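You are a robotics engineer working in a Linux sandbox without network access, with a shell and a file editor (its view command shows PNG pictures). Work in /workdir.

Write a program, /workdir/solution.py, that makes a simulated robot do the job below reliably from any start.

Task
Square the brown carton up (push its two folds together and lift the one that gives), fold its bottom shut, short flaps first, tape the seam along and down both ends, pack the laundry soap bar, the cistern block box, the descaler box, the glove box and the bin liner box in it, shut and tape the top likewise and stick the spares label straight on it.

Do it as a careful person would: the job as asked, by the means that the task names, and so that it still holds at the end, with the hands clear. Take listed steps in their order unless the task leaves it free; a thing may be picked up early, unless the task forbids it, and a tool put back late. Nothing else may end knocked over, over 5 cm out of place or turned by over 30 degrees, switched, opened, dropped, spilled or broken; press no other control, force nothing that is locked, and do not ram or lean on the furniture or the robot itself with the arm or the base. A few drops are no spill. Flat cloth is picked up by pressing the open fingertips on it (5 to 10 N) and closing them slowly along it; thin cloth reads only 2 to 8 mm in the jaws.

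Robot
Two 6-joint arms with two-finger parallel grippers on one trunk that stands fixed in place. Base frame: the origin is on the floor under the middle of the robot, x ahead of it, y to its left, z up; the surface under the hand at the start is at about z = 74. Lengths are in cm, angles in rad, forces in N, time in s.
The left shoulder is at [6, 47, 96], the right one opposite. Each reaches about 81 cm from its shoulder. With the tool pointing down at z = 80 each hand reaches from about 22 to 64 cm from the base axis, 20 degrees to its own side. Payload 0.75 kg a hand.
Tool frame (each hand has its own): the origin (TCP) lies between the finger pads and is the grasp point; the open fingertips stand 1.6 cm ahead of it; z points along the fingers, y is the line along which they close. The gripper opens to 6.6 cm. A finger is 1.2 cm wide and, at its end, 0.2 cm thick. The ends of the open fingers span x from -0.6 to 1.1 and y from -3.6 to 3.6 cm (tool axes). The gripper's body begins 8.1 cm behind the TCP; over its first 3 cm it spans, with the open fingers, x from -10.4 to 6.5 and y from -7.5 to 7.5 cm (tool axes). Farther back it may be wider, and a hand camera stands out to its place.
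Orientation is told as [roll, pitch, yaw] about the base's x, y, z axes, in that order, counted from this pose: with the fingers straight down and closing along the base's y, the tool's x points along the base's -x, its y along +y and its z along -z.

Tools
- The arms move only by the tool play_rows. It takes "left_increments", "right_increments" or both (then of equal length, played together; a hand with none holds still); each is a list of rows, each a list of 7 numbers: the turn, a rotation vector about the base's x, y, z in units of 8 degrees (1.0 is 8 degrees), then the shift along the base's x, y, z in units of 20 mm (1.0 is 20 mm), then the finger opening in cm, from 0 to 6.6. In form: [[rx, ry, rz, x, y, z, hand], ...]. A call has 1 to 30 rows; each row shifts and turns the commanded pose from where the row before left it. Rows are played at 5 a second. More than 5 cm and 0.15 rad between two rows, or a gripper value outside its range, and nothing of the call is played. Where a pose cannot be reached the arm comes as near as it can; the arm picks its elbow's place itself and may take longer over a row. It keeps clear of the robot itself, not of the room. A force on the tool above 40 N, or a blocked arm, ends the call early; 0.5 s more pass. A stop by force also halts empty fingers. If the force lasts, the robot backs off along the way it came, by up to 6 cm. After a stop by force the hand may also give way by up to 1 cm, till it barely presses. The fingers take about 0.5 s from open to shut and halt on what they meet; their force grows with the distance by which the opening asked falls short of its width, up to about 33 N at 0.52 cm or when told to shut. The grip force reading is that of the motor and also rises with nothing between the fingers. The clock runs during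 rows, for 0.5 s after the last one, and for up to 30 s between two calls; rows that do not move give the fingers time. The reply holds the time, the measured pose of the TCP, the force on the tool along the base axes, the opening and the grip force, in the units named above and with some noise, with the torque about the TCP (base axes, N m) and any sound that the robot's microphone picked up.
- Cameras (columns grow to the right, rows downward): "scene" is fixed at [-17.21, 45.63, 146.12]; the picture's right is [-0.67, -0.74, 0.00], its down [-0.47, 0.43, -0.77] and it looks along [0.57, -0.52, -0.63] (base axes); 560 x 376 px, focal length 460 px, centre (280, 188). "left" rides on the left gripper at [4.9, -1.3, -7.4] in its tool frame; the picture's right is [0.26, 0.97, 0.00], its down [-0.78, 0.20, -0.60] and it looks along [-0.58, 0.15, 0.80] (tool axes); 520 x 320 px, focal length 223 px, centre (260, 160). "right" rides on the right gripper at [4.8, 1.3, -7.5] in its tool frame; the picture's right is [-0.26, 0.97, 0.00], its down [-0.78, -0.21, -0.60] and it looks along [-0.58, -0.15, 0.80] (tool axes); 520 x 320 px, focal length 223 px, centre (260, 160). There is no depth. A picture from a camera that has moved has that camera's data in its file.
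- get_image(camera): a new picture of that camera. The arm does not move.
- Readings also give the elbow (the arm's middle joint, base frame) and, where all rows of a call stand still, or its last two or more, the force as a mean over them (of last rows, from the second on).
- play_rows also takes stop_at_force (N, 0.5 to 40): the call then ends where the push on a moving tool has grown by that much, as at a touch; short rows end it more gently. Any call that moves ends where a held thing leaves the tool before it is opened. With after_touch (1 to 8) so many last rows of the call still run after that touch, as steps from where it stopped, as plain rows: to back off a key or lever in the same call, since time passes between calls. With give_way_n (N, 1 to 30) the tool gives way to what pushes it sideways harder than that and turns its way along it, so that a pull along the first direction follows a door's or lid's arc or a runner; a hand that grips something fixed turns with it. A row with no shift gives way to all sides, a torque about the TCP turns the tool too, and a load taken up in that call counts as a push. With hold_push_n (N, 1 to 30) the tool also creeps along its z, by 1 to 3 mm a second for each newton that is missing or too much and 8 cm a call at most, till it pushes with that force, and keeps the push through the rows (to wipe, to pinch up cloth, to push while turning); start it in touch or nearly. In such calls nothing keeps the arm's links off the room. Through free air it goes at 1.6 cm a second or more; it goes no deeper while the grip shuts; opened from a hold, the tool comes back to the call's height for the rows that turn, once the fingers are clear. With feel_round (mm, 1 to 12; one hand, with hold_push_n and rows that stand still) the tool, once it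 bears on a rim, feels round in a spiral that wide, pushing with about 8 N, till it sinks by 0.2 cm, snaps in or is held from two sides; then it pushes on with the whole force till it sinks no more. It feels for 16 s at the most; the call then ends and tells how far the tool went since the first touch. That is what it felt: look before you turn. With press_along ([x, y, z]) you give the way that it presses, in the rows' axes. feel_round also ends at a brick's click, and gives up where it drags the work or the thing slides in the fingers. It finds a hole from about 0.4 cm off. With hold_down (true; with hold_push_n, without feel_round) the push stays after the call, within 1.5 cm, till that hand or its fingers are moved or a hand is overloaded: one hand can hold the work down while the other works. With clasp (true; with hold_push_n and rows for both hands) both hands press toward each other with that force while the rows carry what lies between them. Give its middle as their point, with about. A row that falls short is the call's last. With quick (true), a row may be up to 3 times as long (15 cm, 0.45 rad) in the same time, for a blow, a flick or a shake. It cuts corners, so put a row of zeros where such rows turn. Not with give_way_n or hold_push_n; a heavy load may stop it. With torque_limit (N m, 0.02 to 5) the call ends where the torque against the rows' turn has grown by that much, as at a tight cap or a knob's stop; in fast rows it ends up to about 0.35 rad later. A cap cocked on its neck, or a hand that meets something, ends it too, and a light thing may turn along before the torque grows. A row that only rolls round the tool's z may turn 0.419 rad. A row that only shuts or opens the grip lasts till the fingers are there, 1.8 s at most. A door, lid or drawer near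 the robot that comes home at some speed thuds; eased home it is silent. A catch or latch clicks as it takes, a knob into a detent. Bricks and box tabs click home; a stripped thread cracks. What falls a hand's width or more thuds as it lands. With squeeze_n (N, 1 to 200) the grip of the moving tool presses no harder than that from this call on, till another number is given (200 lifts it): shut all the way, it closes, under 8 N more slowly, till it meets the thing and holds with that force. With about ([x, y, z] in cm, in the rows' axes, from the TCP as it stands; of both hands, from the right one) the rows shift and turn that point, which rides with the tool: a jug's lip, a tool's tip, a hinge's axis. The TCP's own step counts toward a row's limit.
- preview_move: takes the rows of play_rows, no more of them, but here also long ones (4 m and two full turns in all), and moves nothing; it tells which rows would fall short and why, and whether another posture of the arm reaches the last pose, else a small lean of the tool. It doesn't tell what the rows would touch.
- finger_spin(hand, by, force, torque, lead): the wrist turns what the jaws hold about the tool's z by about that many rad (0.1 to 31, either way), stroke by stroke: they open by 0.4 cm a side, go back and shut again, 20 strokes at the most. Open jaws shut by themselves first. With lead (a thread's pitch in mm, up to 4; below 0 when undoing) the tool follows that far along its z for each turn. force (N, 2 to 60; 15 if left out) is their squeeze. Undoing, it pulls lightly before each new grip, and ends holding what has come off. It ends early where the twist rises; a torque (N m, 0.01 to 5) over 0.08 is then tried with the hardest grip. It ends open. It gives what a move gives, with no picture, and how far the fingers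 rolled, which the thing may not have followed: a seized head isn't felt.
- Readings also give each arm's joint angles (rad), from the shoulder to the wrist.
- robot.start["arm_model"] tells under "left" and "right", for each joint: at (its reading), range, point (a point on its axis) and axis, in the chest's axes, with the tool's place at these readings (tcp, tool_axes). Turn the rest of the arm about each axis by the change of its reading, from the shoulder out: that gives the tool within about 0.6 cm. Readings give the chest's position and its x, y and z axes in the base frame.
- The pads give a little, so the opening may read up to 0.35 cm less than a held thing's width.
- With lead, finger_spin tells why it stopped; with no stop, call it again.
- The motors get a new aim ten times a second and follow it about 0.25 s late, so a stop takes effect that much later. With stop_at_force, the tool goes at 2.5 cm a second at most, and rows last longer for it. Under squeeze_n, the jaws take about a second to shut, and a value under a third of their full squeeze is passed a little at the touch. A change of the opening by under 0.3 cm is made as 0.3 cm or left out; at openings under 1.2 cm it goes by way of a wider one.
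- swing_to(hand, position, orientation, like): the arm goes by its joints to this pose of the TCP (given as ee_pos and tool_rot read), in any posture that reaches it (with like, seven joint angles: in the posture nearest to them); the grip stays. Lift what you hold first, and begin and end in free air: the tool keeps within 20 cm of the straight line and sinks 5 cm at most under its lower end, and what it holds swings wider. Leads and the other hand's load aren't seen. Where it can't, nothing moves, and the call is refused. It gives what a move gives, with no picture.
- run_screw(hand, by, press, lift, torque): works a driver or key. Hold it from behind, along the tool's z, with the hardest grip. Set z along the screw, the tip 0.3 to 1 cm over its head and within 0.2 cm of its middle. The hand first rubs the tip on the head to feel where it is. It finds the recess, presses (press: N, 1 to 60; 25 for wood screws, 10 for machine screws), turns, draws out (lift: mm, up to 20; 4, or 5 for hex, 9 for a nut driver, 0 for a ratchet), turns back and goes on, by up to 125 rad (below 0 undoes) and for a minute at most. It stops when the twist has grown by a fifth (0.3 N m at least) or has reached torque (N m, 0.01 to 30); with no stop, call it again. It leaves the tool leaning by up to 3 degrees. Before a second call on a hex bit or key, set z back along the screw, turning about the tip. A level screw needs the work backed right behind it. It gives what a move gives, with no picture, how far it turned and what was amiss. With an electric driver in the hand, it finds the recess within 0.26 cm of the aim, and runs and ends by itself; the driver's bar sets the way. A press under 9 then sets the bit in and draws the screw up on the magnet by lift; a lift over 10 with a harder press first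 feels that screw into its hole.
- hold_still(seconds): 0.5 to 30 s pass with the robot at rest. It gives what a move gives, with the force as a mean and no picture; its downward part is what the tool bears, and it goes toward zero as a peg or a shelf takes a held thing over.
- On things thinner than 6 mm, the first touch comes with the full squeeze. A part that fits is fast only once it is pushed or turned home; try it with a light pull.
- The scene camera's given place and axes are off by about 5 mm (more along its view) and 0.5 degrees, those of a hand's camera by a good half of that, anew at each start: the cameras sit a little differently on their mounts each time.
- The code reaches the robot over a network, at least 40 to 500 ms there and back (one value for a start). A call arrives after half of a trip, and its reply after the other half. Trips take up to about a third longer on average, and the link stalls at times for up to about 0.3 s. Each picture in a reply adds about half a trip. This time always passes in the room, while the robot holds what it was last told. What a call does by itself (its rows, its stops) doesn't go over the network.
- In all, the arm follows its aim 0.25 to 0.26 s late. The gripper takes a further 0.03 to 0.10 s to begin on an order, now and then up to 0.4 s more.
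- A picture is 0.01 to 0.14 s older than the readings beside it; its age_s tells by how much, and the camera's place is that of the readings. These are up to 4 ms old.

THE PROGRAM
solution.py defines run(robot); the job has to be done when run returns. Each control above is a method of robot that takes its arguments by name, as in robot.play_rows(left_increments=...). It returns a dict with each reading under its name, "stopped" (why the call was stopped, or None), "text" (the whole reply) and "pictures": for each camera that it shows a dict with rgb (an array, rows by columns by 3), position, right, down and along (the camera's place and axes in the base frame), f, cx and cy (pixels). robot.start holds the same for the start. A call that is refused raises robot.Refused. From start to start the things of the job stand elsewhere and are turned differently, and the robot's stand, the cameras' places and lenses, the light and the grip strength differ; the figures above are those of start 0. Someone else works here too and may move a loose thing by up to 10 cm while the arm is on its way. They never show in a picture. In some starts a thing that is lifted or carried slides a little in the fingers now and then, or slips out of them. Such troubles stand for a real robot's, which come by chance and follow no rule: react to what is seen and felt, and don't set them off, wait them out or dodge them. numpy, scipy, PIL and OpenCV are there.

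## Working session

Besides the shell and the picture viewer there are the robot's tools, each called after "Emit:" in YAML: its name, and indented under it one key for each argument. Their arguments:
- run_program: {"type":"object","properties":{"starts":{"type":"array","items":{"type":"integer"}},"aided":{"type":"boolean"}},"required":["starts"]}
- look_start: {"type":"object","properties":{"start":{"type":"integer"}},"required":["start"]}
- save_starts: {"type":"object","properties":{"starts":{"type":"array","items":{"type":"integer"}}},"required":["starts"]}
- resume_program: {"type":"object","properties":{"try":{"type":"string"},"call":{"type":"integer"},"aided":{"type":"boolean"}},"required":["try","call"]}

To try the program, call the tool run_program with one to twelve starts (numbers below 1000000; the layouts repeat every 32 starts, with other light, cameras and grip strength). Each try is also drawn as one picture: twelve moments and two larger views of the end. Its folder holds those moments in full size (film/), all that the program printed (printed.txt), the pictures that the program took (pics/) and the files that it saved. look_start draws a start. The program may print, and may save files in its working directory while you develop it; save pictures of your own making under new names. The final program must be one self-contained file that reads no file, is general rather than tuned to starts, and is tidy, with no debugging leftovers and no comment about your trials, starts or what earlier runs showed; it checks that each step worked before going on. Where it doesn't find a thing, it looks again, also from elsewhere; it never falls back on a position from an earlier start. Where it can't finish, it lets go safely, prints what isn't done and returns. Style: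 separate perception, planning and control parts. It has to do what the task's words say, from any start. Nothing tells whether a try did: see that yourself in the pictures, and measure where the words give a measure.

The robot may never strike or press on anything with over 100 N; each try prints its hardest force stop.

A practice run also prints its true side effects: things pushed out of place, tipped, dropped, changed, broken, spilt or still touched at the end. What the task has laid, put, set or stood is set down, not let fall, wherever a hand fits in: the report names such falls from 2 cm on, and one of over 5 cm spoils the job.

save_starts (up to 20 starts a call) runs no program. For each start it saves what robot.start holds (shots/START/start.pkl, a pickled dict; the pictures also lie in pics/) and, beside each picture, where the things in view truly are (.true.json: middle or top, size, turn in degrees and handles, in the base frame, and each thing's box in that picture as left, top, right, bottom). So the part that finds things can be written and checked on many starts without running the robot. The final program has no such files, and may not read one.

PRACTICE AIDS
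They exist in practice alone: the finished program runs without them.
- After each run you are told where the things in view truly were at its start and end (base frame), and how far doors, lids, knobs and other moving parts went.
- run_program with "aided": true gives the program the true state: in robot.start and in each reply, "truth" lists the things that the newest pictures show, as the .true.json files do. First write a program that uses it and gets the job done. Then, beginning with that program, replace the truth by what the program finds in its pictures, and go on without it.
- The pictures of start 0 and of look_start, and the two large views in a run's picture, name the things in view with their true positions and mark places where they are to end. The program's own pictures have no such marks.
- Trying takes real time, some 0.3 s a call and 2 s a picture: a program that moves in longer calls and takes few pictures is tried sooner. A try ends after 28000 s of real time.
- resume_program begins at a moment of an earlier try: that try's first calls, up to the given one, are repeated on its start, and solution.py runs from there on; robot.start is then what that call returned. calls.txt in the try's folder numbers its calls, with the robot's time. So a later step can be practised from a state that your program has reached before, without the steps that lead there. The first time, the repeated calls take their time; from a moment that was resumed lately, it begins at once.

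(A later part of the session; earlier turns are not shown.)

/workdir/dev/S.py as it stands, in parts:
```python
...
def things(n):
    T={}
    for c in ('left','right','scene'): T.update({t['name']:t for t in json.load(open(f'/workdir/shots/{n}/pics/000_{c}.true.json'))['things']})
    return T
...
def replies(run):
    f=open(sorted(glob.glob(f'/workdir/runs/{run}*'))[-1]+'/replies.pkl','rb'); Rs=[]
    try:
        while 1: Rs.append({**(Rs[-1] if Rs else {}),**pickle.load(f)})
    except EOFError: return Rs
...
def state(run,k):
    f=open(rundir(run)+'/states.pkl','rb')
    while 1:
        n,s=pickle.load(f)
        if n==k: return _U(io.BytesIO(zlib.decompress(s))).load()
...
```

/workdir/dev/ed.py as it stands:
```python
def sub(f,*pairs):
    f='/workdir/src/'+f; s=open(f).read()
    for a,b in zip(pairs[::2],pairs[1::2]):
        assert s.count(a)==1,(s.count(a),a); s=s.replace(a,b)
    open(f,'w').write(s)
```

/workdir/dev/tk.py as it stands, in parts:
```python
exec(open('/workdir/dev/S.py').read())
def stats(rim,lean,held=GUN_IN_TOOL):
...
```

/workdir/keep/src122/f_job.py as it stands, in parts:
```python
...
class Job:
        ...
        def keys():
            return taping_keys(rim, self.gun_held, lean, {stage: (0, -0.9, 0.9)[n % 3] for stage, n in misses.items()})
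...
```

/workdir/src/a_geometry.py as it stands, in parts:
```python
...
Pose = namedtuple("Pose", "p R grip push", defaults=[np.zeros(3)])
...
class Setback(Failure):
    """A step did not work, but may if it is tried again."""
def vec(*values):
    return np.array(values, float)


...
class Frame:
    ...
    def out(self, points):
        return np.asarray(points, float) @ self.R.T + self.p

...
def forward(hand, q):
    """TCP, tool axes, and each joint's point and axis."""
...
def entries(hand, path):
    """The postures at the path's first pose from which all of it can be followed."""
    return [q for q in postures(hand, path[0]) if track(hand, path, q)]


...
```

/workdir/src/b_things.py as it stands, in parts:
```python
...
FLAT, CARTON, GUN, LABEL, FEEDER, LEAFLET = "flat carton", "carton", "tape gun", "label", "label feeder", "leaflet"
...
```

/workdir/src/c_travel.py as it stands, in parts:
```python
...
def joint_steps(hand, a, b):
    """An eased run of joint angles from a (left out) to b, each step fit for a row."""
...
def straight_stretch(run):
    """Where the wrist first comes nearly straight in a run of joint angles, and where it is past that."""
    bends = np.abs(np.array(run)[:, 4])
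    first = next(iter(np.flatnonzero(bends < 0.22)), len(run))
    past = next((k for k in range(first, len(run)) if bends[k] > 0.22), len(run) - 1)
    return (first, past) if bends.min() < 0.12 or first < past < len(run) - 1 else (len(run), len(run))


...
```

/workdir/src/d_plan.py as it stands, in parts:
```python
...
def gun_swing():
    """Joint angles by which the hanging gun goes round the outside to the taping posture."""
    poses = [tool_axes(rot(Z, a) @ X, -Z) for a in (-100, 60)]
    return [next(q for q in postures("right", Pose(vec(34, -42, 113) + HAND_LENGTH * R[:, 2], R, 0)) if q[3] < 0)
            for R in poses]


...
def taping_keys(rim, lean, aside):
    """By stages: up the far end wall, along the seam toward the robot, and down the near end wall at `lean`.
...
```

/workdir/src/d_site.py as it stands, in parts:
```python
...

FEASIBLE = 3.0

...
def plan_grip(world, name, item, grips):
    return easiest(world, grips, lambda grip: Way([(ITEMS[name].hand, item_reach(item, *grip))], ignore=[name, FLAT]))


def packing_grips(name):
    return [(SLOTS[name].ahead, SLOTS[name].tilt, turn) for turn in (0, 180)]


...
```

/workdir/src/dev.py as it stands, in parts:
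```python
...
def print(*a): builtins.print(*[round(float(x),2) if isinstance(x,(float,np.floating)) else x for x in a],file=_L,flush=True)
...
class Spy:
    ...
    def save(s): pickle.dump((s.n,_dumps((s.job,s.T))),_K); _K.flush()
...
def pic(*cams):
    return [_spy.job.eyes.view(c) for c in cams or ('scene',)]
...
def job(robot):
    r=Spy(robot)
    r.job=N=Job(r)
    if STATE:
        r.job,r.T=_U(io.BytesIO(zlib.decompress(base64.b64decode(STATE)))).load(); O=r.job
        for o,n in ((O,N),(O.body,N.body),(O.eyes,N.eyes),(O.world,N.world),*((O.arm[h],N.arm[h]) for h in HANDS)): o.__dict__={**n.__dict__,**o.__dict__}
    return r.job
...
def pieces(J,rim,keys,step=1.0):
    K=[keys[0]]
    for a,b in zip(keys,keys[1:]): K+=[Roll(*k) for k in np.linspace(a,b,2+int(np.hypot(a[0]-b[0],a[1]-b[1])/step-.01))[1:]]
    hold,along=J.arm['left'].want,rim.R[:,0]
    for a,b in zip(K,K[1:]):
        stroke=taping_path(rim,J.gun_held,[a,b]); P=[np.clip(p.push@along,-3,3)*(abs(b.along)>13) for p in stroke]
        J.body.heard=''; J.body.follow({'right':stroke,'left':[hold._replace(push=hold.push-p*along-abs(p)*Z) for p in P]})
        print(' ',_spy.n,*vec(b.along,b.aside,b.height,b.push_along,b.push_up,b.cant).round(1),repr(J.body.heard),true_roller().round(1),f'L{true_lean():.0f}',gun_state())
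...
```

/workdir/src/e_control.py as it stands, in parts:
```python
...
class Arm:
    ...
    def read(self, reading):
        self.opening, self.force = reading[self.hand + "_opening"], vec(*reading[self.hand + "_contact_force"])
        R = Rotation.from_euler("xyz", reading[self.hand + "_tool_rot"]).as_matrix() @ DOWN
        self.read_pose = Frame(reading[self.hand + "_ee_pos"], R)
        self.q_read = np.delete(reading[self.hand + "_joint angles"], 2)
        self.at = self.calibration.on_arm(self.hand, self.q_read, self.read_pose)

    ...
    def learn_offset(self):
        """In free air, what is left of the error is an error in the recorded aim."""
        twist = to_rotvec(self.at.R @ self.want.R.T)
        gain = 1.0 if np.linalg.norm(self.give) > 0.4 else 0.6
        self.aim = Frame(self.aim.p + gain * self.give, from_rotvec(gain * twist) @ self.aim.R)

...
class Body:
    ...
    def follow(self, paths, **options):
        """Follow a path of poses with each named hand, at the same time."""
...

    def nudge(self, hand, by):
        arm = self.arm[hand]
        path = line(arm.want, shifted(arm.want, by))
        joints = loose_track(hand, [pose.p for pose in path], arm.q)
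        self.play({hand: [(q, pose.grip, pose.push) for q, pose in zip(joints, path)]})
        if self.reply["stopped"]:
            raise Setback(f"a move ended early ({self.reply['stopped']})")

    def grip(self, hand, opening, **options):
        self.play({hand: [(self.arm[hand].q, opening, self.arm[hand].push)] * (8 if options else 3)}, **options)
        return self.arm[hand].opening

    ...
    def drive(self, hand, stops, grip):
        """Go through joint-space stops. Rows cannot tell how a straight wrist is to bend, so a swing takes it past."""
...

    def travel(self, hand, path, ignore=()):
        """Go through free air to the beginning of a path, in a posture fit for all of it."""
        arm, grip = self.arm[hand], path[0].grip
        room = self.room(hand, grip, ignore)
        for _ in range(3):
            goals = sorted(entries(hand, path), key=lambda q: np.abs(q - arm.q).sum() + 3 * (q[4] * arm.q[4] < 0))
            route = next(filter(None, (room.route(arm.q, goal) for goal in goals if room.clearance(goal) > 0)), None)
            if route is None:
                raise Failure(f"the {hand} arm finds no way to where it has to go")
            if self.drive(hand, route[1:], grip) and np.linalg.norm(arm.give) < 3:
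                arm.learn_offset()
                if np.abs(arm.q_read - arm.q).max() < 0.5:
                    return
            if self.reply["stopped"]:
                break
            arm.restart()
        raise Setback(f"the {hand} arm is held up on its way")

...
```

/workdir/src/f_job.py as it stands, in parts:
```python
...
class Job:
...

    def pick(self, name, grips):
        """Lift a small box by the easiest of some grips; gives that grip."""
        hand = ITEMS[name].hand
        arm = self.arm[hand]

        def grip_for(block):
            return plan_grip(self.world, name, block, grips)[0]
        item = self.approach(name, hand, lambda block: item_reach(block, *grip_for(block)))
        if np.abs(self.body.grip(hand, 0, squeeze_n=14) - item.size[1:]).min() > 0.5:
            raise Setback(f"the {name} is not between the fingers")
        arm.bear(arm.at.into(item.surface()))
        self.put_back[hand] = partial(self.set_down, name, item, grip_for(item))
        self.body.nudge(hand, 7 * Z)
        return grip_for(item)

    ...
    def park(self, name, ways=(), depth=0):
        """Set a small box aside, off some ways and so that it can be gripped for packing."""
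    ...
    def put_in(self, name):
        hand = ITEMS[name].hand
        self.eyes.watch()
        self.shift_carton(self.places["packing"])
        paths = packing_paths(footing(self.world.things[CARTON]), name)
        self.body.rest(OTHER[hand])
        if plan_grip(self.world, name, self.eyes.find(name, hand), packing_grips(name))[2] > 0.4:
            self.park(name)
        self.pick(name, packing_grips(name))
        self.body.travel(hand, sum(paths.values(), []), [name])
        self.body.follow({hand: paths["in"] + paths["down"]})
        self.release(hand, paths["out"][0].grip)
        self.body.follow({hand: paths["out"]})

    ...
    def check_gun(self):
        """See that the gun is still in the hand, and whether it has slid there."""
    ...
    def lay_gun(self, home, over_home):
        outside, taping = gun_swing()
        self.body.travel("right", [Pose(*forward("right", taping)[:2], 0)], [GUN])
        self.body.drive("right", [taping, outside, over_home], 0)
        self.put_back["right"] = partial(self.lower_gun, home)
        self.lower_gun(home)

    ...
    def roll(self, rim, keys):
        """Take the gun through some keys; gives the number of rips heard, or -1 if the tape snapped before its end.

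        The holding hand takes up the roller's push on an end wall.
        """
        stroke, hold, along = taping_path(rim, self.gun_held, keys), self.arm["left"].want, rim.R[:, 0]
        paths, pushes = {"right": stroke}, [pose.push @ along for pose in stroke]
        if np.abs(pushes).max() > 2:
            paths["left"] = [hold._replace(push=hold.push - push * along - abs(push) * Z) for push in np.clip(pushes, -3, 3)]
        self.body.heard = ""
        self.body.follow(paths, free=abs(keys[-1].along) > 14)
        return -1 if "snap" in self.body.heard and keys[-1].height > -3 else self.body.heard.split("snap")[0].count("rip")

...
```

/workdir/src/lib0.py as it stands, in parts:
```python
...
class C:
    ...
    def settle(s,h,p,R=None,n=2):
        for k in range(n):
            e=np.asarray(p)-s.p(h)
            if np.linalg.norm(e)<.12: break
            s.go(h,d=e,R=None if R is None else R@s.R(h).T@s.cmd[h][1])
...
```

```bash
cd /workdir; PYTHONPATH=dev python3 - <<'E'
from ed import sub
sub('f_job.py','''    def pick(self, name, grips):
        """Lift a small box by the easiest of some grips; gives that grip."""''','''    def pick(self, name, grips, most=np.inf):
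        """Lift a small box by the easiest of some grips, if it costs no more than `most`; gives that grip."""''',
'''            return plan_grip(self.world, name, block, grips)[0]
''','''            grip, _, cost = plan_grip(self.world, name, block, grips)
            if cost > most:
                raise Setback(f"the {name} is hemmed in")
            return grip
''',
'''packing_grips(name))[2] > 0.4:
            self.park(name)
        self.pick(name, packing_grips(name))''','''packing_grips(name))[2] > EASY:
            self.park(name)
        self.pick(name, packing_grips(name), EASY)''',
'''        outside, taping = gun_swing()
        self.body.travel("right", [Pose(*forward("right", taping)[:2], 0)], [GUN])
        self.body.drive("right", [taping, outside, over_home], 0)
''','''        arm, (outside, taping) = self.arm["right"], gun_swing()
        self.body.nudge("right", np.clip(self.world.things[CARTON].rim.p[2] + 10 - arm.at.out(arm.load)[:, 2].min(), 0, 10) * Z)
        self.body.travel("right", [Pose(*forward("right", taping)[:2], 0)], [GUN])
        if not self.body.drive("right", [taping, outside, over_home], 0):
            self.body.drive("right", [over_home], 0)
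''',
'''        self.body.follow(paths, free=abs(keys[-1].along) > 14)
''','''        self.body.follow(paths)
        if abs(keys[-1].along) > 14:
            self.body.settle("right")
''')
sub('d_site.py','FEASIBLE = 3.0','EASY, FEASIBLE = 0.4, 3.0')
sub('e_control.py','''    def nudge(self, hand, by):''','''    def settle(self, hand):
        """In free air, bring the tool to its wanted place."""
        arm = self.arm[hand]
        for _ in range(2):
            if np.linalg.norm(arm.give) > 0.4:
                arm.learn_offset()
                self.grip(hand, arm.grip)

    def nudge(self, hand, by):''')
E
sed -n '/lay_gun/,$p' runs/140_start52/log.txt | cut -c1-250 | head -20; grep -n "def sweep" -A16 src/a_geometry.py
```

```text
675 lay_gun
  ! 676 ['stopped in row 5 (right hand): the force on the tool passed its limit at 46 N (the readings are from after the stop); the commanded pose is now the measured one']
Trying again: the right arm is held up on its way.
679 lay_gun
   h 686 (array([2.2, 0. , 0.5]), -11)
   c 707 5 (40.6 -6.6 -2) sh3 [90 90 85 89] e[ 0.3  0.1 -0. ] y-2.0 bb90 fb90 lb90 rb90 bt90 ft90 lt90 rt90 lw88
707 shut_and_tape top 66
707 shut_long_flaps
   c 719 3 (40.5 -6.6 -2) sh3 [90 90 85 89] e[ 0.3  0.1 -0. ] y-2.0 bb90 fb90 lb90 rb90 bt90 ft90 lt90 rt90 lw88
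   c 734 3 (40.6 -6.6 -1) sh1 [90 90 85 90] e[ 0.4  0.1 -0. ] y-2.0 bb90 fb90 lb90 rb90 bt90 ft90 lt90 rt90 lw88
734 tape_seam 66
734 take_gun
734 settle_gun
   r 757 14.5 0  [14.3 -0.1 -5.2] [14.2  0.3 -5.2] 1.2
   r 758 13.5 3  [13.6 -0.6  1.2] [13.7  0.3  0.7] 0.8
   r 762 1 3  [0.8 0.2 1.5] [0.8 0.5 1.5] 0.3
   r 765 -10.4 4  [-11.   -0.3   1.5] [-11.2   0.4   1.4] 0.4
   r 768 -14.3 0  [-14.1   0.4   1. ] [-14.    0.4   0.9] 1.5
   r 771 -13.5 0 snap [-11.8   0.2  -1.1] [-13.7  -1.7  -4. ] 0.2
   r 776 16 -1 snap [19.4 -0.8  4.6] [18.8  0.6  4.1] 0.4
109:def sweep(pose_at, keys, step=1.0, turn=0.08):
110-    """Poses of pose_at(*key) as its arguments run evenly through the keys."""
111-    path = [pose_at(*keys[0])]
112-    for a, b in zip(keys, keys[1:]):
113-        a, b = vec(*a), vec(*b)
114-        middle, end = pose_at(*(a + b) / 2), pose_at(*b)
115-        n = len(line(path[-1], middle, step, turn)) + len(line(middle, end, step, turn))
116-        path += [pose_at(*(a + (b - a) * t)) for t in np.arange(1, n + 1) / n]
117-    return path
118-
119-
120:def sweep_both(pose_at, keys, step=1.0, turn=0.08):
121-    """The same for both hands, in step; pose_at takes the hand first."""
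122-    keys = np.array(keys, float)
123-    even = [keys[0]]
124-    for a, b in zip(keys, keys[1:]):
125-        n = max(len(sweep(partial(pose_at, hand), (a, b), step, turn)) for hand in HANDS)
126-        even += list(np.linspace(a, b, n)[1:])
127-    return {hand: [pose_at(hand, *key) for key in even] for hand in HANDS}
128-
129-
130-def gauss_newton(residuals, values, step=1e-3):
131-    """One step toward the least sum of squares."""
132-    now = residuals(values)
133-    slopes = np.column_stack([(residuals(values + d) - now) / step for d in np.eye(len(values)) * step])
134-    return values - np.linalg.lstsq(slopes, now, rcond=None)[0]
135-
136-
```

```bash
cd /workdir; sed -n '/r 776/,$p' runs/140_start52/log.txt | cut -c1-330 | grep -n -A9 "lay_gun" | head -24;  grep -n "def line" -A12 src/a_geometry.py
```

```text
20:811 lay_gun
21-  ! refused 815 swing_to it found no way there; nothing moved
22-  ! refused 815 swing_to it found no way there; nothing moved
23-  ! refused 815 swing_to it found no way there; nothing moved
24-  ! refused 815 swing_to it found no way there; nothing moved
25-  ! 816 ["right hand out of reach, approached as far as the arm can: row 3 (row 3: the arm can't take that pose from this posture; short by 1.5 cm and 0.07 rad)"]
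26-   h 818 (array([1.6, 0. , 1. ]), -14)
27-Trying again: the right arm cannot follow its path.
28-   h 823 (array([1.7, 0. , 0.9]), -15)
29-EXC Setback('the right arm cannot follow its path') [('run', 2531), ('attempt', 2366), ('let_go', 2376), ('lower_gun', 2263), ('move', 1707), ('follow', 1699)]
90:def line(a, b, step=1.5, turn=0.08):
91-    """Poses from a (left out) to b."""
92-    w = to_rotvec(b.R @ a.R.T)
93-    n = int(np.ceil(max(np.linalg.norm(b.p - a.p) / step, np.linalg.norm(w) / turn,
94-                        np.linalg.norm(b.push - a.push) / 4, 1e-6)))
95-    return [Pose(a.p + (b.p - a.p) * t, from_rotvec(w * t) @ a.R, b.grip, a.push + (b.push - a.push) * t)
96-            for t in np.arange(1, n + 1) / n]
97-
98-
99-def descent(pose, height):
100-    return [shifted(pose, height * Z)] + line(shifted(pose, height * Z), pose)
101-
102-
```

```bash
cd /workdir; export OMP_NUM_THREADS=1; python3 - <<'E'
exec(open('/workdir/dev/S.py').read())
R=replies('140_start52'); off=625
for n in list(range(679,686))+list(range(811,818)): r=R[n-off]; print(n,vec(*r['right_joint angles']),vec(*r['right_ee_pos']).round())
print(gun_swing())
J,T=state('140_start52',811); print(J.put_back['right'].args[1])
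E
grep -c "refused" runs/138_*/log.txt
```

```text
679 [ 0.4   0.67  0.    1.01 -1.8  -1.05  1.45] [ 57.  -7. 108.]
680 [ 0.4   0.67  0.    1.01 -1.8  -1.05  1.45] [ 57.  -7. 108.]
681 [ 0.4   0.67  0.    1.01 -1.8  -1.05  1.45] [ 57.  -7. 108.]
682 [ 0.41  0.76  0.    1.17 -1.67 -1.02  1.23] [56. -7. 98.]
683 [ 0.4   0.64  0.    1.18 -1.71 -1.05  1.32] [ 55.  -7. 104.]
684 [ 0.4   0.64  0.    1.18 -1.71 -1.05  1.32] [ 55.  -7. 104.]
685 [ 0.4   0.64  0.    1.18 -1.71 -1.05  1.32] [ 55.  -7. 104.]
811 [ 0.41  0.67  0.    0.96 -1.9  -1.06  1.34] [ 57.  -7. 108.]
812 [ 0.41  0.67  0.    0.96 -1.9  -1.06  1.34] [ 57.  -7. 108.]
813 [ 0.44  0.74  0.    1.07 -1.96 -0.98  1.5 ] [56. -6. 98.]
814 [ 0.43  0.63  0.    1.07 -2.01 -1.02  1.59] [ 56.  -7. 104.]
815 [ 0.43  0.63  0.    1.07 -2.01 -1.02  1.59] [ 56.  -7. 104.]
816 [ 0.43  0.63  0.    1.07 -2.01 -1.02  1.59] [ 56.  -7. 104.]
817 [ 0.46  0.61  0.    1.06 -2.03 -1.1   1.76] [ 53.  -6. 105.]
[array([ 0.18, -0.14,  2.18, -1.41,  1.88,  2.06]), array([ 0.18, -0.14,  2.18, -1.21, -0.96,  0.99])]
[-0.08  0.35  1.53 -0.34  2.07  2.71]
runs/138_start45/log.txt:4
runs/138_start46/log.txt:4
runs/138_start47/log.txt:4
runs/138_start48/log.txt:4
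runs/138_start52/log.txt:0
runs/138_start55/log.txt:0
runs/138_start56/log.txt:4
runs/138_start57/log.txt:0
runs/138_start59/log.txt:4
runs/138_start60/log.txt:0
runs/138_start61/log.txt:4
runs/138_start62/log.txt:4
```

```bash
cd /workdir; export OMP_NUM_THREADS=1; python3 - <<'E'
exec(open('/workdir/dev/S.py').read())
R=replies('140_start52'); off=591
for n in list(range(679,686))+list(range(811,818)): r=R[n-off]; print(n,vec(*r['right_joint angles']),vec(*r['right_ee_pos']).round(),vec(*r['left_ee_pos']).round())
o,t=gun_swing()
run=joint_steps('right',t,o); print(straight_stretch(run),len(run))
for q in run[::2]: print(q,forward('right',q)[0].round())
E
```

```text
679 [ 0.42  0.65  0.    0.97 -2.04 -1.06  1.69] [ 56.  -7. 106.] [35. -6. 96.]
680 [ 0.19 -0.17  0.    2.15 -1.2  -0.93  1.03] [ 44. -24. 115.] [35. -6. 96.]
681 [ 0.17 -0.17  0.    2.18 -1.29 -0.29  1.31] [ 50. -34. 107.] [35. -6. 96.]
682 [ 0.17 -0.16  0.    2.18 -1.26  0.27  1.45] [ 51. -44. 104.] [35. -6. 96.]
683 [ 0.17 -0.15  0.    2.18 -1.39  1.86  2.07] [ 30. -62. 113.] [35. -6. 96.]
684 [-0.08  0.35  0.    1.53 -0.34  2.09  2.73] [ 35. -55. 100.] [35. -6. 96.]
685 [-0.08  0.35  0.    1.53 -0.34  2.09  2.73] [ 35. -55. 100.] [35. -6. 96.]
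811 [ 1.9  -0.12  0.    2.35  1.26 -0.86 -2.25] [  7.  -5. 104.] [ 30.  46. 104.]
812 [ 1.55 -0.15  0.    2.25  1.39 -0.23 -2.48] [ 11.  -2. 102.] [ 30.  46. 104.]
813 [ 1.26 -0.17  0.    2.17  1.31  0.29 -2.47] [ 15.  -3. 105.] [ 30.  46. 104.]
814 [ 0.17 -0.14  0.    2.18  1.94  0.97 -2.12] [ 44. -25. 113.] [ 30.  46. 104.]
815 [ 0.17 -0.13  0.    2.18  0.72  0.24 -0.9 ] [ 49. -36. 101.] [ 30.  46. 104.]
816 [ 0.17 -0.13  0.    2.18  0.35  0.03 -0.54] [ 51. -39. 103.] [ 30.  46. 104.]
817 [ 0.17 -0.13  0.    2.18  0.35  0.03 -0.54] [ 51. -39. 103.] [ 30.  46. 104.]
(np.int64(14), 19) 44
[ 0.18 -0.14  2.18 -1.21 -0.95  0.99] [ 44. -25. 113.]
[ 0.18 -0.14  2.18 -1.21 -0.93  1.  ] [ 44. -25. 113.]
[ 0.18 -0.14  2.18 -1.21 -0.87  1.02] [ 45. -25. 112.]
[ 0.18 -0.14  2.18 -1.22 -0.78  1.05] [ 46. -26. 111.]
[ 0.18 -0.14  2.18 -1.23 -0.67  1.09] [ 48. -28. 110.]
[ 0.18 -0.14  2.18 -1.24 -0.54  1.14] [ 49. -29. 108.]
[ 0.18 -0.14  2.18 -1.25 -0.39  1.2 ] [ 50. -32. 107.]
[ 0.18 -0.14  2.18 -1.26 -0.22  1.27] [ 51. -35. 105.]
[ 0.18 -0.14  2.18 -1.27 -0.03  1.34] [ 52. -38. 104.]
[ 0.18 -0.14  2.18 -1.29  0.16  1.41] [ 51. -42. 103.]
[ 0.18 -0.14  2.18 -1.3   0.36  1.49] [ 51. -46. 103.]
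[ 0.18 -0.14  2.18 -1.31  0.56  1.56] [ 49. -50. 103.]
[ 0.18 -0.14  2.18 -1.33  0.76  1.64] [ 48. -53. 104.]
[ 0.18 -0.14  2.18 -1.34  0.96  1.71] [ 45. -56. 105.]
[ 0.18 -0.14  2.18 -1.36  1.14  1.78] [ 43. -59. 106.]
[ 0.18 -0.14  2.18 -1.37  1.31  1.85] [ 40. -60. 107.]
[ 0.18 -0.14  2.18 -1.38  1.47  1.91] [ 38. -61. 109.]
[ 0.18 -0.14  2.18 -1.39  1.6   1.96] [ 35. -62. 110.]
[ 0.18 -0.14  2.18 -1.39  1.71  2.  ] [ 33. -62. 111.]
[ 0.18 -0.14  2.18 -1.4   1.79  2.03] [ 32. -62. 112.]
[ 0.18 -0.14  2.18 -1.4   1.85  2.05] [ 31. -62. 113.]
[ 0.18 -0.14  2.18 -1.41  1.88  2.06] [ 31. -62. 113.]
```

```bash
cd /workdir; export OMP_NUM_THREADS=1; sed -n '/r 776/,$p' runs/140_start52/log.txt | cut -c1-200 | head -20; python3 - <<'E'
exec(open('/workdir/dev/S.py').read())
R=replies('140_start52'); off=591
for n in (757,762,765,768,771,776,*range(796,811)): r=R[n-off]; print(n,vec(*r['right_joint angles']),vec(*r['right_ee_pos']).round(),vec(*r['left_ee_pos']).round())
import re
for s in (45,48,61):
  R=replies(f'138_start{s}')
  for n in map(int,re.findall(r'(\d+) lay_gun',open(f'runs/138_start{s}/log.txt').read())):
    print(s,n,*[vec(*R[k]['right_joint angles'])[4:].round(1) for k in range(n,n+7)])
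E
```

```text
   r 776 16 -1 snap [19.4 -0.8  4.6] [18.8  0.6  4.1] 0.4
   h 778 (array([0.5, 0. , 0.2]), -11)
   r 779 14.5 0  [14.1  0.  -5.3] [13.6 -0.9 -5.3] 1.3
   r 780 13.5 3  [13.8 -0.7  1.1] [13.9 -0.4  0.3] 0.7
   h 782 (array([1. , 0. , 0.5]), -11)
   r 784 1 4  [0.8 0.1 1.5] [0.8 0.4 1.4] 0.4
   r 786 -10.4 3  [-11.2  -0.2   1.5] [-11.3   0.7   1.4] 0.6
   r 789 16 -1 snap [16.5  0.1  5.8] [16.3  0.1  5.6] 1.3
   h 791 (array([0.9, 0. , 0.6]), -13)
   r 792 14.5 0  [14.2 -0.2 -5.2] [14.  -0.7 -5.3] 1.3
   r 793 13.5 2  [13.7 -0.5  1.2] [13.7 -0.   0.6] 0.9
   h 795 (array([1.5, 0. , 0.5]), -12)
   r 797 1 4  [0.6 0.2 1.5] [0.3 1.1 1.6] 0.5
   r 799 -10.4 5  [-11.3  -0.8   1.4] [-11.4   0.5   1.4] 0.6
   r 802 -14.3 0  [-14.1   0.2   0.8] [-14.1   0.8   0.5] 1.3
   h 804 (array([1.4, 0. , 0.6]), -13)
   r 805 -13.5 1  [-11.9  -0.4  -1.3] [-14.1  -2.6  -4.6] 0.2
   r 807 -18 -1 snap [-16.4  -0.5  11.5] [-17.9  -2.4   8.7] 0.5
811 STEP 17
811 lay_gun
757 [ 0.4   0.77  0.    1.17 -1.64 -1.03  1.21] [57. -7. 98.] [35. -9. 89.]
762 [ 0.48  0.47  0.    1.46 -1.7  -1.04  1.49] [ 48.  -6. 104.] [35. -9. 89.]
765 [ 0.75  0.02  0.    2.08 -1.46 -0.77  0.97] [ 30.  -6. 105.] [36.  0. 86.]
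768 [ 1.59  0.13  0.    2.57  0.37 -1.06 -1.31] [11. -6. 96.] [36.  0. 86.]
771 [ 1.58  0.31  0.    2.55  0.38 -1.16 -1.45] [12. -5. 91.] [36.  0. 86.]
776 [ 0.41  0.67  0.    0.96 -1.9  -1.06  1.34] [ 57.  -7. 108.] [36.  0. 86.]
796 [ 0.47  0.63  0.    1.01 -2.07 -1.13  1.82] [ 53.  -6. 106.] [36.  0. 86.]
797 [ 0.51  0.48  0.    1.28 -2.   -1.08  1.79] [ 48.  -5. 105.] [36.  0. 86.]
798 [ 0.64  0.16  0.    1.74 -1.92 -0.82  1.47] [ 38.  -6. 106.] [36.  0. 86.]
799 [ 0.79 -0.04  0.    2.   -1.86 -0.68  1.38] [ 29.  -6. 106.] [36.  0. 86.]
800 [ 1.11 -0.21  0.    2.27 -1.17 -0.21  0.48] [ 22.  -6. 105.] [36.  0. 86.]
801 [ 1.52 -0.11  0.    2.46  0.67 -0.61 -1.48] [ 15.  -5. 100.] [36.  0. 86.]
802 [ 1.75  0.11  0.    2.48  0.82 -0.98 -1.58] [11. -5. 96.] [36.  0. 86.]
803 [ 1.75  0.11  0.    2.48  0.82 -0.98 -1.58] [11. -5. 96.] [36.  0. 86.]
804 [ 1.75  0.11  0.    2.48  0.82 -0.98 -1.58] [11. -5. 96.] [36.  0. 86.]
805 [ 1.73  0.26  0.    2.5   0.75 -1.07 -1.62] [11. -6. 91.] [36.  0. 86.]
806 [ 1.87  0.1   0.    2.44  1.   -0.97 -1.88] [ 8. -5. 96.] [36.  0. 86.]
807 [ 1.9  -0.12  0.    2.35  1.26 -0.86 -2.25] [  7.  -5. 104.] [36.  0. 86.]
808 [ 1.9  -0.12  0.    2.35  1.26 -0.86 -2.25] [  7.  -5. 104.] [36.  3. 93.]
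809 [ 1.9  -0.12  0.    2.35  1.26 -0.86 -2.25] [  7.  -5. 104.] [ 50.  13. 100.]
810 [ 1.9  -0.12  0.    2.35  1.26 -0.86 -2.25] [  7.  -5. 104.] [ 54.  30. 104.]
45 253 [ 0.9 -0.8 -2.2] [-1.2 -1.   0.9] [-1.3 -0.3  1.3] [-1.3  0.3  1.4] [-1.5  1.9  2. ] [-0.4  2.1  2.7] [-0.4  2.1  2.7]
45 623 [ 0.7 -0.7 -1.9] [-1.3 -1.   1. ] [-1.3 -0.3  1.2] [-1.3  0.3  1.4] [-1.5  1.9  2. ] [-0.4  2.1  2.7] [-0.4  2.1  2.7]
48 295 [ 1.1 -0.8 -2.2] [-1.1 -1.   1. ] [-1.2 -0.3  1.3] [-1.2  0.3  1.5] [-1.3  1.9  2.1] [-0.3  2.1  2.7] [-0.3  2.1  2.7]
48 709 [ 0.7 -0.8 -1.8] [-1.1 -1.   1. ] [-1.2 -0.3  1.3] [-1.2  0.2  1.5] [-1.3  1.9  2.1] [-0.3  2.1  2.7] [-0.3  2.1  2.7]
61 253 [ 1.1 -0.8 -2.3] [-1.2 -1.   1. ] [-1.2 -0.3  1.2] [-1.2  0.3  1.4] [-1.4  1.9  2.1] [-0.5  2.   2.5] [-0.5  2.   2.5]
61 609 [ 0.7 -0.7 -1.8] [-1.2 -1.   1. ] [-1.2 -0.3  1.2] [-1.2  0.3  1.4] [-1.4  1.9  2.1] [-0.5  2.   2.4] [-0.5  2.   2.4]
```

```bash
cd /workdir; PYTHONPATH=dev python3 - <<'E'
from ed import sub
sub('e_control.py','''    def travel(self, hand, path, ignore=()):
        """Go through free air to the beginning of a path, in a posture fit for all of it."""''','''    def travel(self, hand, path, ignore=(), like=None):
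        """Go through free air to the beginning of a path, in a posture fit for all of it and like some other."""''',
'''            goals = sorted(entries(hand, path), key=lambda q: np.abs(q - arm.q).sum() + 3 * (q[4] * arm.q[4] < 0))
''','''            near = arm.q if like is None else like
            goals = sorted(entries(hand, path), key=lambda q: np.abs(q - near).sum() + 3 * (q[4] * near[4] < 0))
''')
sub('f_job.py','''[Pose(*forward("right", taping)[:2], 0)], [GUN])
        if not self.body.drive("right", [taping, outside, over_home], 0):
            self.body.drive("right", [over_home], 0)
''','''[Pose(*forward("right", taping)[:2], 0)], [GUN], taping)
        if not self.body.drive("right", [taping, outside, over_home], 0):
            raise Setback("the right arm is held up on its way")
''')
E
dev/b 141_start52 669 <<'E'
def run(robot):
    J=job(robot); rim=J.world.things[CARTON].rim; K=taping_keys(rim,66,{})
    tw=7
    K['corner']=[k._replace(twist=tw) if k.along<-14 else k for k in K['corner']]
    K['near end']=[k._replace(twist=tw,aside=0.5*k.aside) for k in K['near end']]
    J.roll(rim,K['corner']); J.check_gun(); _spy.save(); print(_spy.n,'saved')
    pieces(J,rim,K['near end'])
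E
```

```text
(no output)
```

Emit:
resume_program:
  try: "141_start52"
  call: 669
  aided: true

```text
start 52: the program ran to its end; ended at 1768 s after 13 calls; force stops 0; side effects: sp carton front top is still touched; sp gun is still touched; picture: runs/142_start52/film.png
truly, at the start (base frame, cm): brown carton middle [35.0, -0.4, 74.2], turned -101.0 degrees; laundry soap bar middle [31.8, 22.2, 75.7], turned -26.0 degrees; brown carton inside top [30.3, 0.5, 82.8], turned -101.0 degrees; cistern block box middle [27.4, 36.3, 75.5], turned 111.0 degrees; descaler box middle [38.1, 44.2, 75.8], turned -16.0 degrees; glove box middle [33.3, -33.5, 75.9], turned -20.0 degrees; bin liner box middle [61.3, -32.0, 76.0], turned 21.0 degrees; spares label middle [50.6, 23.2, 81.5], turned -58.0 degrees; brown carton back wall middle [31.9, -17.1, 75.2], turned to 178.0 degrees (shut 90.0, open 0.0); brown carton left wall middle [35.6, 3.1, 74.9], turned to 2.0 degrees (shut 90.0, open 0.0); brown carton back top flap middle [41.3, -18.9, 75.2], turned to 0.0 degrees (shut 90.0, open 0.0); label feeder middle [52.8, 24.6, 77.7], turned -58.0 degrees; brown carton front top flap middle [44.4, -2.2, 74.2], turned to 0.0 degrees (shut 90.0, open 0.0); brown carton back bottom flap middle [22.4, -15.3, 75.2], turned to 0.0 degrees (shut 90.0, open 0.0); brown carton left top flap middle [44.7, 1.4, 74.9], turned to 0.0 degrees (shut 90.0, open 0.0); brown carton front bottom flap middle [25.5, 1.4, 74.2], turned to 0.0 degrees (shut 90.0, open 0.0)
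truly, at the end (base frame, cm): brown carton middle [40.3, 2.0, 79.5], turned -2.0 degrees; spares label middle [50.6, 23.2, 81.5], turned -58.0 degrees; brown carton front top flap middle [40.1, -2.4, 84.8], turned to 90.3 degrees (shut 90.0, open 0.0); red tape gun middle [16.0, -7.0, 91.1], turned 1.0 degrees; brown carton left wall middle [28.1, -6.3, 79.5], turned to 87.8 degrees (shut 90.0, open 0.0); brown carton back top flap middle [40.4, -11.1, 84.8], turned to 90.2 degrees (shut 90.0, open 0.0); label feeder middle [52.8, 24.6, 77.7], turned -58.0 degrees; carton leaflet middle [75.8, -1.2, 87.3], turned -92.0 degrees
truly, parts that move: brown carton back wall turns from 90 (shut) to 0 (open) degrees: 178 at the start, 92.2 to 178 on the way, 92.2 at the end; brown carton left wall turns from 90 (shut) to 0 (open) degrees: 2 at the start, 2 to 87.8 on the way, 87.8 at the end; brown carton back top flap turns from 90 (shut) to 0 (open) degrees: 0 at the start, 0 to 90.3 on the way, 90.2 at the end; brown carton front top flap turns from 90 (shut) to 0 (open) degrees: 0 at the start, 0 to 90.3 on the way, 90.3 at the end; brown carton back bottom flap turns from 90 (shut) to 0 (open) degrees: 0 at the start, 0 to 0 on the way, 0 at the end; brown carton left top flap turns from 90 (shut) to 0 (open) degrees: 0 at the start, 0 to 90 on the way, 90 at the end; brown carton front bottom flap turns from 90 (shut) to 0 (open) degrees: 0 at the start, 0 to 0 on the way, 0 at the end
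```

```bash
cd /workdir; dev/l
```

```text
/workdir/runs/142_start52 682 1768.0 s play_rows
   r 673 -14.3 0  [-14.3  -0.1  -0.7] [-14.1   2.   -1.1] 0.1
   h 675 (([1.2, 0. , 0.3]), -4)
675 saved
  676 -13.5 0.0 -0.8 0.0 -0.5 0.0 '' [-14.    0.8  -1.5] L63 h[-4.1 -0.3 -2.4] sw-6 pry1.5 o2.2 F[ -1.  -1. -11.]
  677 -13.5 0.2 -0.8 3.0 -0.5 0.0 '' [-13.8   0.7  -1.7] L62 h[-4.1 -0.3 -2.3] sw-5 pry2.7 o2.2 F[-4. -5. -0.]
  678 -13.5 0.4 -1.2 4.3 -0.5 6.6 'rip' [-13.7  -0.3  -2.3] L61 h[-4.2 -0.9 -2.1] sw-2 pry9.8 o2.4 F[-5. -6.  0.]
  679 -13.5 0.4 -2.2 4.3 -0.7 8.1 '' [-13.6  -0.4  -3.3] L61 h[-4.2 -0.9 -2. ] sw-1 pry10.5 o2.42 F[-5. -4.  2.]
  680 -13.5 0.5 -3.2 4.3 -0.8 9.5 'rip' [-13.8  -0.4  -4.5] L60 h[-4.2 -1.1 -2. ] sw-2 pry12.0 o2.45 F[-5. -4.  2.]
  681 -13.5 0.5 -4.2 4.3 -1.0 11.0 'snap, rip' [-13.7  -0.7  -5.5] L61 h[-4.2 -1.1 -2. ] sw-1 pry12.5 o2.48 F[-6. -5.  2.]
  682 -13.5 0.2 -3.9 0.0 0.0 11.0 '' [-13.8  -0.4  -4.5] L64 h[-4.2 -1.2 -2.1] sw-1 pry12.7 o2.48 F[  1.   5. -14.]
```

```bash
cd /workdir; dev/b 141_start52 669 <<'E'
def run(robot):
    J=job(robot); rim=J.world.things[CARTON].rim; K=taping_keys(rim,66,{})
    tw=13
    K['corner']=[k._replace(twist=tw) if k.along<-14 else k for k in K['corner']]
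    K['near end']=[k._replace(twist=tw,aside=0.5*k.aside) for k in K['near end']]
    J.roll(rim,K['corner']); J.check_gun(); _spy.save(); print(_spy.n,'saved')
    pieces(J,rim,K['near end']); print(J.arm['right'].q); pic('scene','right','left')
E
```

```text
(no output)
```

Emit:
resume_program:
  try: "141_start52"
  call: 669
  aided: true

```text
start 52: the program ran to its end; ended at 1770 s after 16 calls; force stops 0; side effects: sp carton front top is still touched; sp gun is still touched; picture: runs/143_start52/film.png
truly, at the start (base frame, cm): brown carton middle [35.0, -0.4, 74.2], turned -101.0 degrees; laundry soap bar middle [31.8, 22.2, 75.7], turned -26.0 degrees; brown carton inside top [30.3, 0.5, 82.8], turned -101.0 degrees; cistern block box middle [27.4, 36.3, 75.5], turned 111.0 degrees; descaler box middle [38.1, 44.2, 75.8], turned -16.0 degrees; glove box middle [33.3, -33.5, 75.9], turned -20.0 degrees; bin liner box middle [61.3, -32.0, 76.0], turned 21.0 degrees; spares label middle [50.6, 23.2, 81.5], turned -58.0 degrees; brown carton back wall middle [31.9, -17.1, 75.2], turned to 178.0 degrees (shut 90.0, open 0.0); brown carton left wall middle [35.6, 3.1, 74.9], turned to 2.0 degrees (shut 90.0, open 0.0); brown carton back top flap middle [41.3, -18.9, 75.2], turned to 0.0 degrees (shut 90.0, open 0.0); label feeder middle [52.8, 24.6, 77.7], turned -58.0 degrees; brown carton front top flap middle [44.4, -2.2, 74.2], turned to 0.0 degrees (shut 90.0, open 0.0); brown carton back bottom flap middle [22.4, -15.3, 75.2], turned to 0.0 degrees (shut 90.0, open 0.0); brown carton left top flap middle [44.7, 1.4, 74.9], turned to 0.0 degrees (shut 90.0, open 0.0); brown carton front bottom flap middle [25.5,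 1.4, 74.2], turned to 0.0 degrees (shut 90.0, open 0.0)
truly, at the end (base frame, cm): brown carton middle [40.3, 2.0, 79.5], turned -2.0 degrees; spares label middle [50.6, 23.2, 81.5], turned -58.0 degrees; brown carton front top flap middle [40.1, -2.4, 84.8], turned to 90.3 degrees (shut 90.0, open 0.0); red tape gun middle [16.0, -8.0, 91.1], turned 8.0 degrees; brown carton left wall middle [28.1, -6.3, 79.5], turned to 87.8 degrees (shut 90.0, open 0.0); brown carton back top flap middle [40.4, -11.1, 84.8], turned to 90.2 degrees (shut 90.0, open 0.0); label feeder middle [52.8, 24.6, 77.7], turned -58.0 degrees; carton leaflet middle [75.8, -1.2, 87.3], turned -92.0 degrees
truly, parts that move: brown carton back wall turns from 90 (shut) to 0 (open) degrees: 178 at the start, 178 to 178 on the way, 178 at the end; brown carton left wall turns from 90 (shut) to 0 (open) degrees: 2 at the start, 2 to 87.8 on the way, 87.8 at the end; brown carton back top flap turns from 90 (shut) to 0 (open) degrees: 0 at the start, 0 to 90.3 on the way, 90.2 at the end; brown carton front top flap turns from 90 (shut) to 0 (open) degrees: 0 at the start, 0 to 90.3 on the way, 90.3 at the end; brown carton back bottom flap turns from 90 (shut) to 0 (open) degrees: 0 at the start, 0 to 0 on the way, 0 at the end; brown carton left top flap turns from 90 (shut) to 0 (open) degrees: 0 at the start, 0 to 0 on the way, 0 at the end; brown carton front bottom flap turns from 90 (shut) to 0 (open) degrees: 0 at the start, 0 to 0 on the way, 0 at the end
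```

```bash
cd /workdir; dev/l; dev/v 2 1 "-3:-1"
```

```text
/workdir/runs/143_start52 685 1769.4 s get_image
   r 673 -14.3 0  [-14.2  -0.1  -0.8] [-14.3   1.6  -1. ] 0.1
675 saved
  676 -13.5 0.0 -0.8 0.0 -0.5 0.0 '' [-14.    0.7  -1.1] L62 h[-4.4 -0.2 -2.2] sw-4 pry1.0 o2.2 F[ -0.   0. -11.]
  677 -13.5 0.2 -0.8 3.0 -0.5 0.0 '' [-14.1   0.7  -1.9] L60 h[-4.4 -0.4 -2.2] sw-3 pry3.1 o2.2 F[-4. -4. -4.]
  678 -13.5 0.4 -1.2 4.3 -0.5 6.6 'rip' [-14.    0.2  -2.3] L60 h[-4.4 -0.9 -2.2] sw-2 pry9.4 o2.4 F[-6. -5.  2.]
  679 -13.5 0.4 -2.2 4.3 -0.7 8.1 '' [-14.    0.2  -3.4] L59 h[-4.4 -1.1 -2.1] sw-2 pry11.2 o2.4 F[-4. -4.  2.]
  680 -13.5 0.5 -3.2 4.3 -0.8 9.5 'rip' [-13.9   0.1  -4.4] L60 h[-4.5 -1.  -2.1] sw-2 pry11.4 o2.45 F[-4. -5.  2.]
  681 -13.5 0.5 -4.2 4.3 -1.0 11.0 '' [-13.9   0.1  -5.3] L60 h[-4.5 -1.1 -2.1] sw-2 pry11.8 o2.45 F[-5. -4.  3.]
  682 -13.5 0.2 -3.9 0.0 0.0 11.0 'snap, rip' [-14.    0.4  -4.5] L62 h[-4.4 -1.2 -2.1] sw-2 pry12.5 o2.45 F[  1.   5. -15.]
[ 1.41  0.26  2.68 -0.04 -1.23 -1.35]
/workdir/runs/143_start52 2
```

View /workdir/v/a.png

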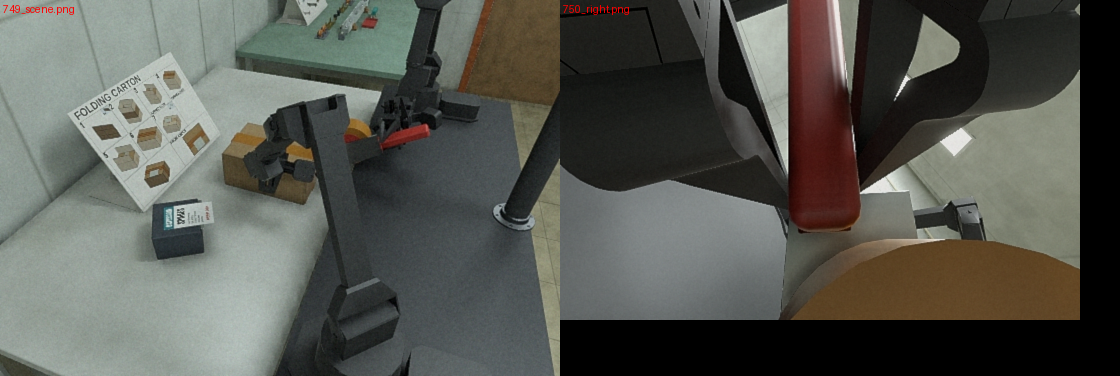

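```bash
cd /workdir; cat dev/tk.py; export OMP_NUM_THREADS=1; python3 dev/tk.py | cut -c1-200 | head -30
```

```text
exec(open('/workdir/dev/S.py').read())
def stats(rim,lean,held=GUN_IN_TOOL):
    K=taping_keys(rim,lean,{}); keys=sum(K.values(),[]); P=taping_path(rim,held,keys)
    E=[q for q in entries('right',P) if q[3]<0] or entries('right',P)
    if not E: return 'NONE'
    run=np.array(track('right',P,E[0])); w=max(np.linalg.norm(forward('right',q)[2][3]-shoulder('right')) for q in run)
    cl=min(PLATFORM.distance(Frame(*p[:2]).out(gripper_points(2.2))).min() for p in P)
    bad=[]
    for s in LEAST_RIPS:
        ks=[]
        for t in K:
            ks+=K[t]
            if t==s: break
        if not track('right',taping_path(rim,held,ks+taping_return(K,s)),E[0]): bad.append(s)
    return f'lim{min((run-JOINT_LOW).min(),(JOINT_HIGH-run).min()):.2f} q5 {np.abs(run[:,4]).min():.2f} w{w:.1f} pl{cl:.1f} {bad or ""}'
for nm,(x,y,yaw),z,lean in (('bot',(35,-6.5,1),93,78),('botfar',(38.5,-9.5,-2),93,78),('top',(40.7,-6.5,-3),84.75,66),('topfeed',(40.7,-10,-3),84.75,66)):
    for d in ((0,0,0),(1.5,1,3),(1.5,1,-3),(-1.5,-1,3),(-1.5,-1,-3)):
        rim=upright(x+d[0],y+d[1],z,yaw+d[2]); print(nm,d,*[stats(rim,lean,slid(GUN_IN_TOOL,*s))+'|' for s in ((0,),(-8,1,0),(8,0,0))])
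bot (0, 0, 0) lim0.42 q5 0.25 w54.5 pl4.8 | NONE| lim0.37 q5 0.51 w53.4 pl4.6 |
bot (1.5, 1, 3) lim0.37 q5 0.32 w56.4 pl4.8 | NONE| lim0.34 q5 0.58 w55.4 pl4.6 |
bot (1.5, 1, -3) lim0.51 q5 0.27 w55.8 pl4.8 | NONE| lim0.47 q5 0.52 w54.7 pl4.6 |
bot (-1.5, -1, 3) lim0.33 q5 0.24 w53.2 pl4.8 | lim0.42 q5 0.05 w55.2 pl5.3 | lim0.29 q5 0.50 w52.1 pl4.6 |
bot (-1.5, -1, -3) lim0.47 q5 0.21 w52.6 pl4.8 | lim0.57 q5 0.07 w54.5 pl5.3 | lim0.42 q5 0.46 w51.5 pl4.6 |
botfar (0, 0, 0) lim0.36 q5 0.32 w56.0 pl4.8 | NONE| lim0.32 q5 0.58 w55.0 pl4.6 |
botfar (1.5, 1, 3) lim0.32 q5 0.39 w57.8 pl4.8 | NONE| lim0.29 q5 0.60 w56.9 pl4.6 |
botfar (1.5, 1, -3) lim0.46 q5 0.33 w56.7 pl4.8 | lim0.51 q5 0.05 w58.4 pl5.3 ['corner', 'near end']| lim0.42 q5 0.58 w55.7 pl4.6 |
botfar (-1.5, -1, 3) lim0.27 q5 0.30 w54.7 pl4.8 | NONE| lim0.23 q5 0.57 w53.6 pl4.6 |
botfar (-1.5, -1, -3) lim0.41 q5 0.27 w53.6 pl4.8 | NONE| lim0.36 q5 0.52 w52.5 pl4.6 |
top (0, 0, 0) lim0.40 q5 0.61 w55.7 pl0.8 | lim0.43 q5 0.33 w57.0 pl1.7 | lim0.36 q5 0.78 w55.2 pl0.3 |
top (1.5, 1, 3) lim0.31 q5 0.64 w57.8 pl0.8 | lim0.33 q5 0.37 w59.0 pl1.7 | lim0.27 q5 0.75 w57.2 pl0.3 |
top (1.5, 1, -3) lim0.38 q5 0.60 w56.2 pl0.8 | lim0.41 q5 0.33 w57.5 pl1.7 | lim0.34 q5 0.77 w55.6 pl0.3 |
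top (-1.5, -1, 3) lim0.36 q5 0.62 w54.4 pl0.8 | lim0.42 q5 0.33 w55.6 pl1.7 | lim0.34 q5 0.78 w53.8 pl0.3 |
top (-1.5, -1, -3) lim0.48 q5 0.58 w52.9 pl0.8 | lim0.54 q5 0.30 w54.2 pl1.7 | lim0.44 q5 0.81 w52.2 pl0.3 |
topfeed (0, 0, 0) lim0.33 q5 0.65 w54.5 pl0.8 | lim0.40 q5 0.36 w55.7 pl1.7 | lim0.32 q5 0.78 w54.0 pl0.3 |
topfeed (1.5, 1, 3) lim0.31 q5 0.69 w56.5 pl0.8 | lim0.36 q5 0.40 w57.6 pl1.7 | lim0.29 q5 0.75 w55.9 pl0.3 |
topfeed (1.5, 1, -3) lim0.43 q5 0.64 w55.0 pl0.8 | lim0.47 q5 0.36 w56.2 pl1.7 | lim0.39 q5 0.78 w54.4 pl0.3 |
topfeed (-1.5, -1, 3) lim0.24 q5 0.66 w53.1 pl0.8 | lim0.30 q5 0.35 w54.3 pl1.7 | lim0.22 q5 0.77 w52.6 pl0.3 |
topfeed (-1.5, -1, -3) lim0.36 q5 0.61 w51.7 pl0.8 | lim0.42 q5 0.32 w53.0 pl1.7 | lim0.33 q5 0.83 w51.1 pl0.3 |
```

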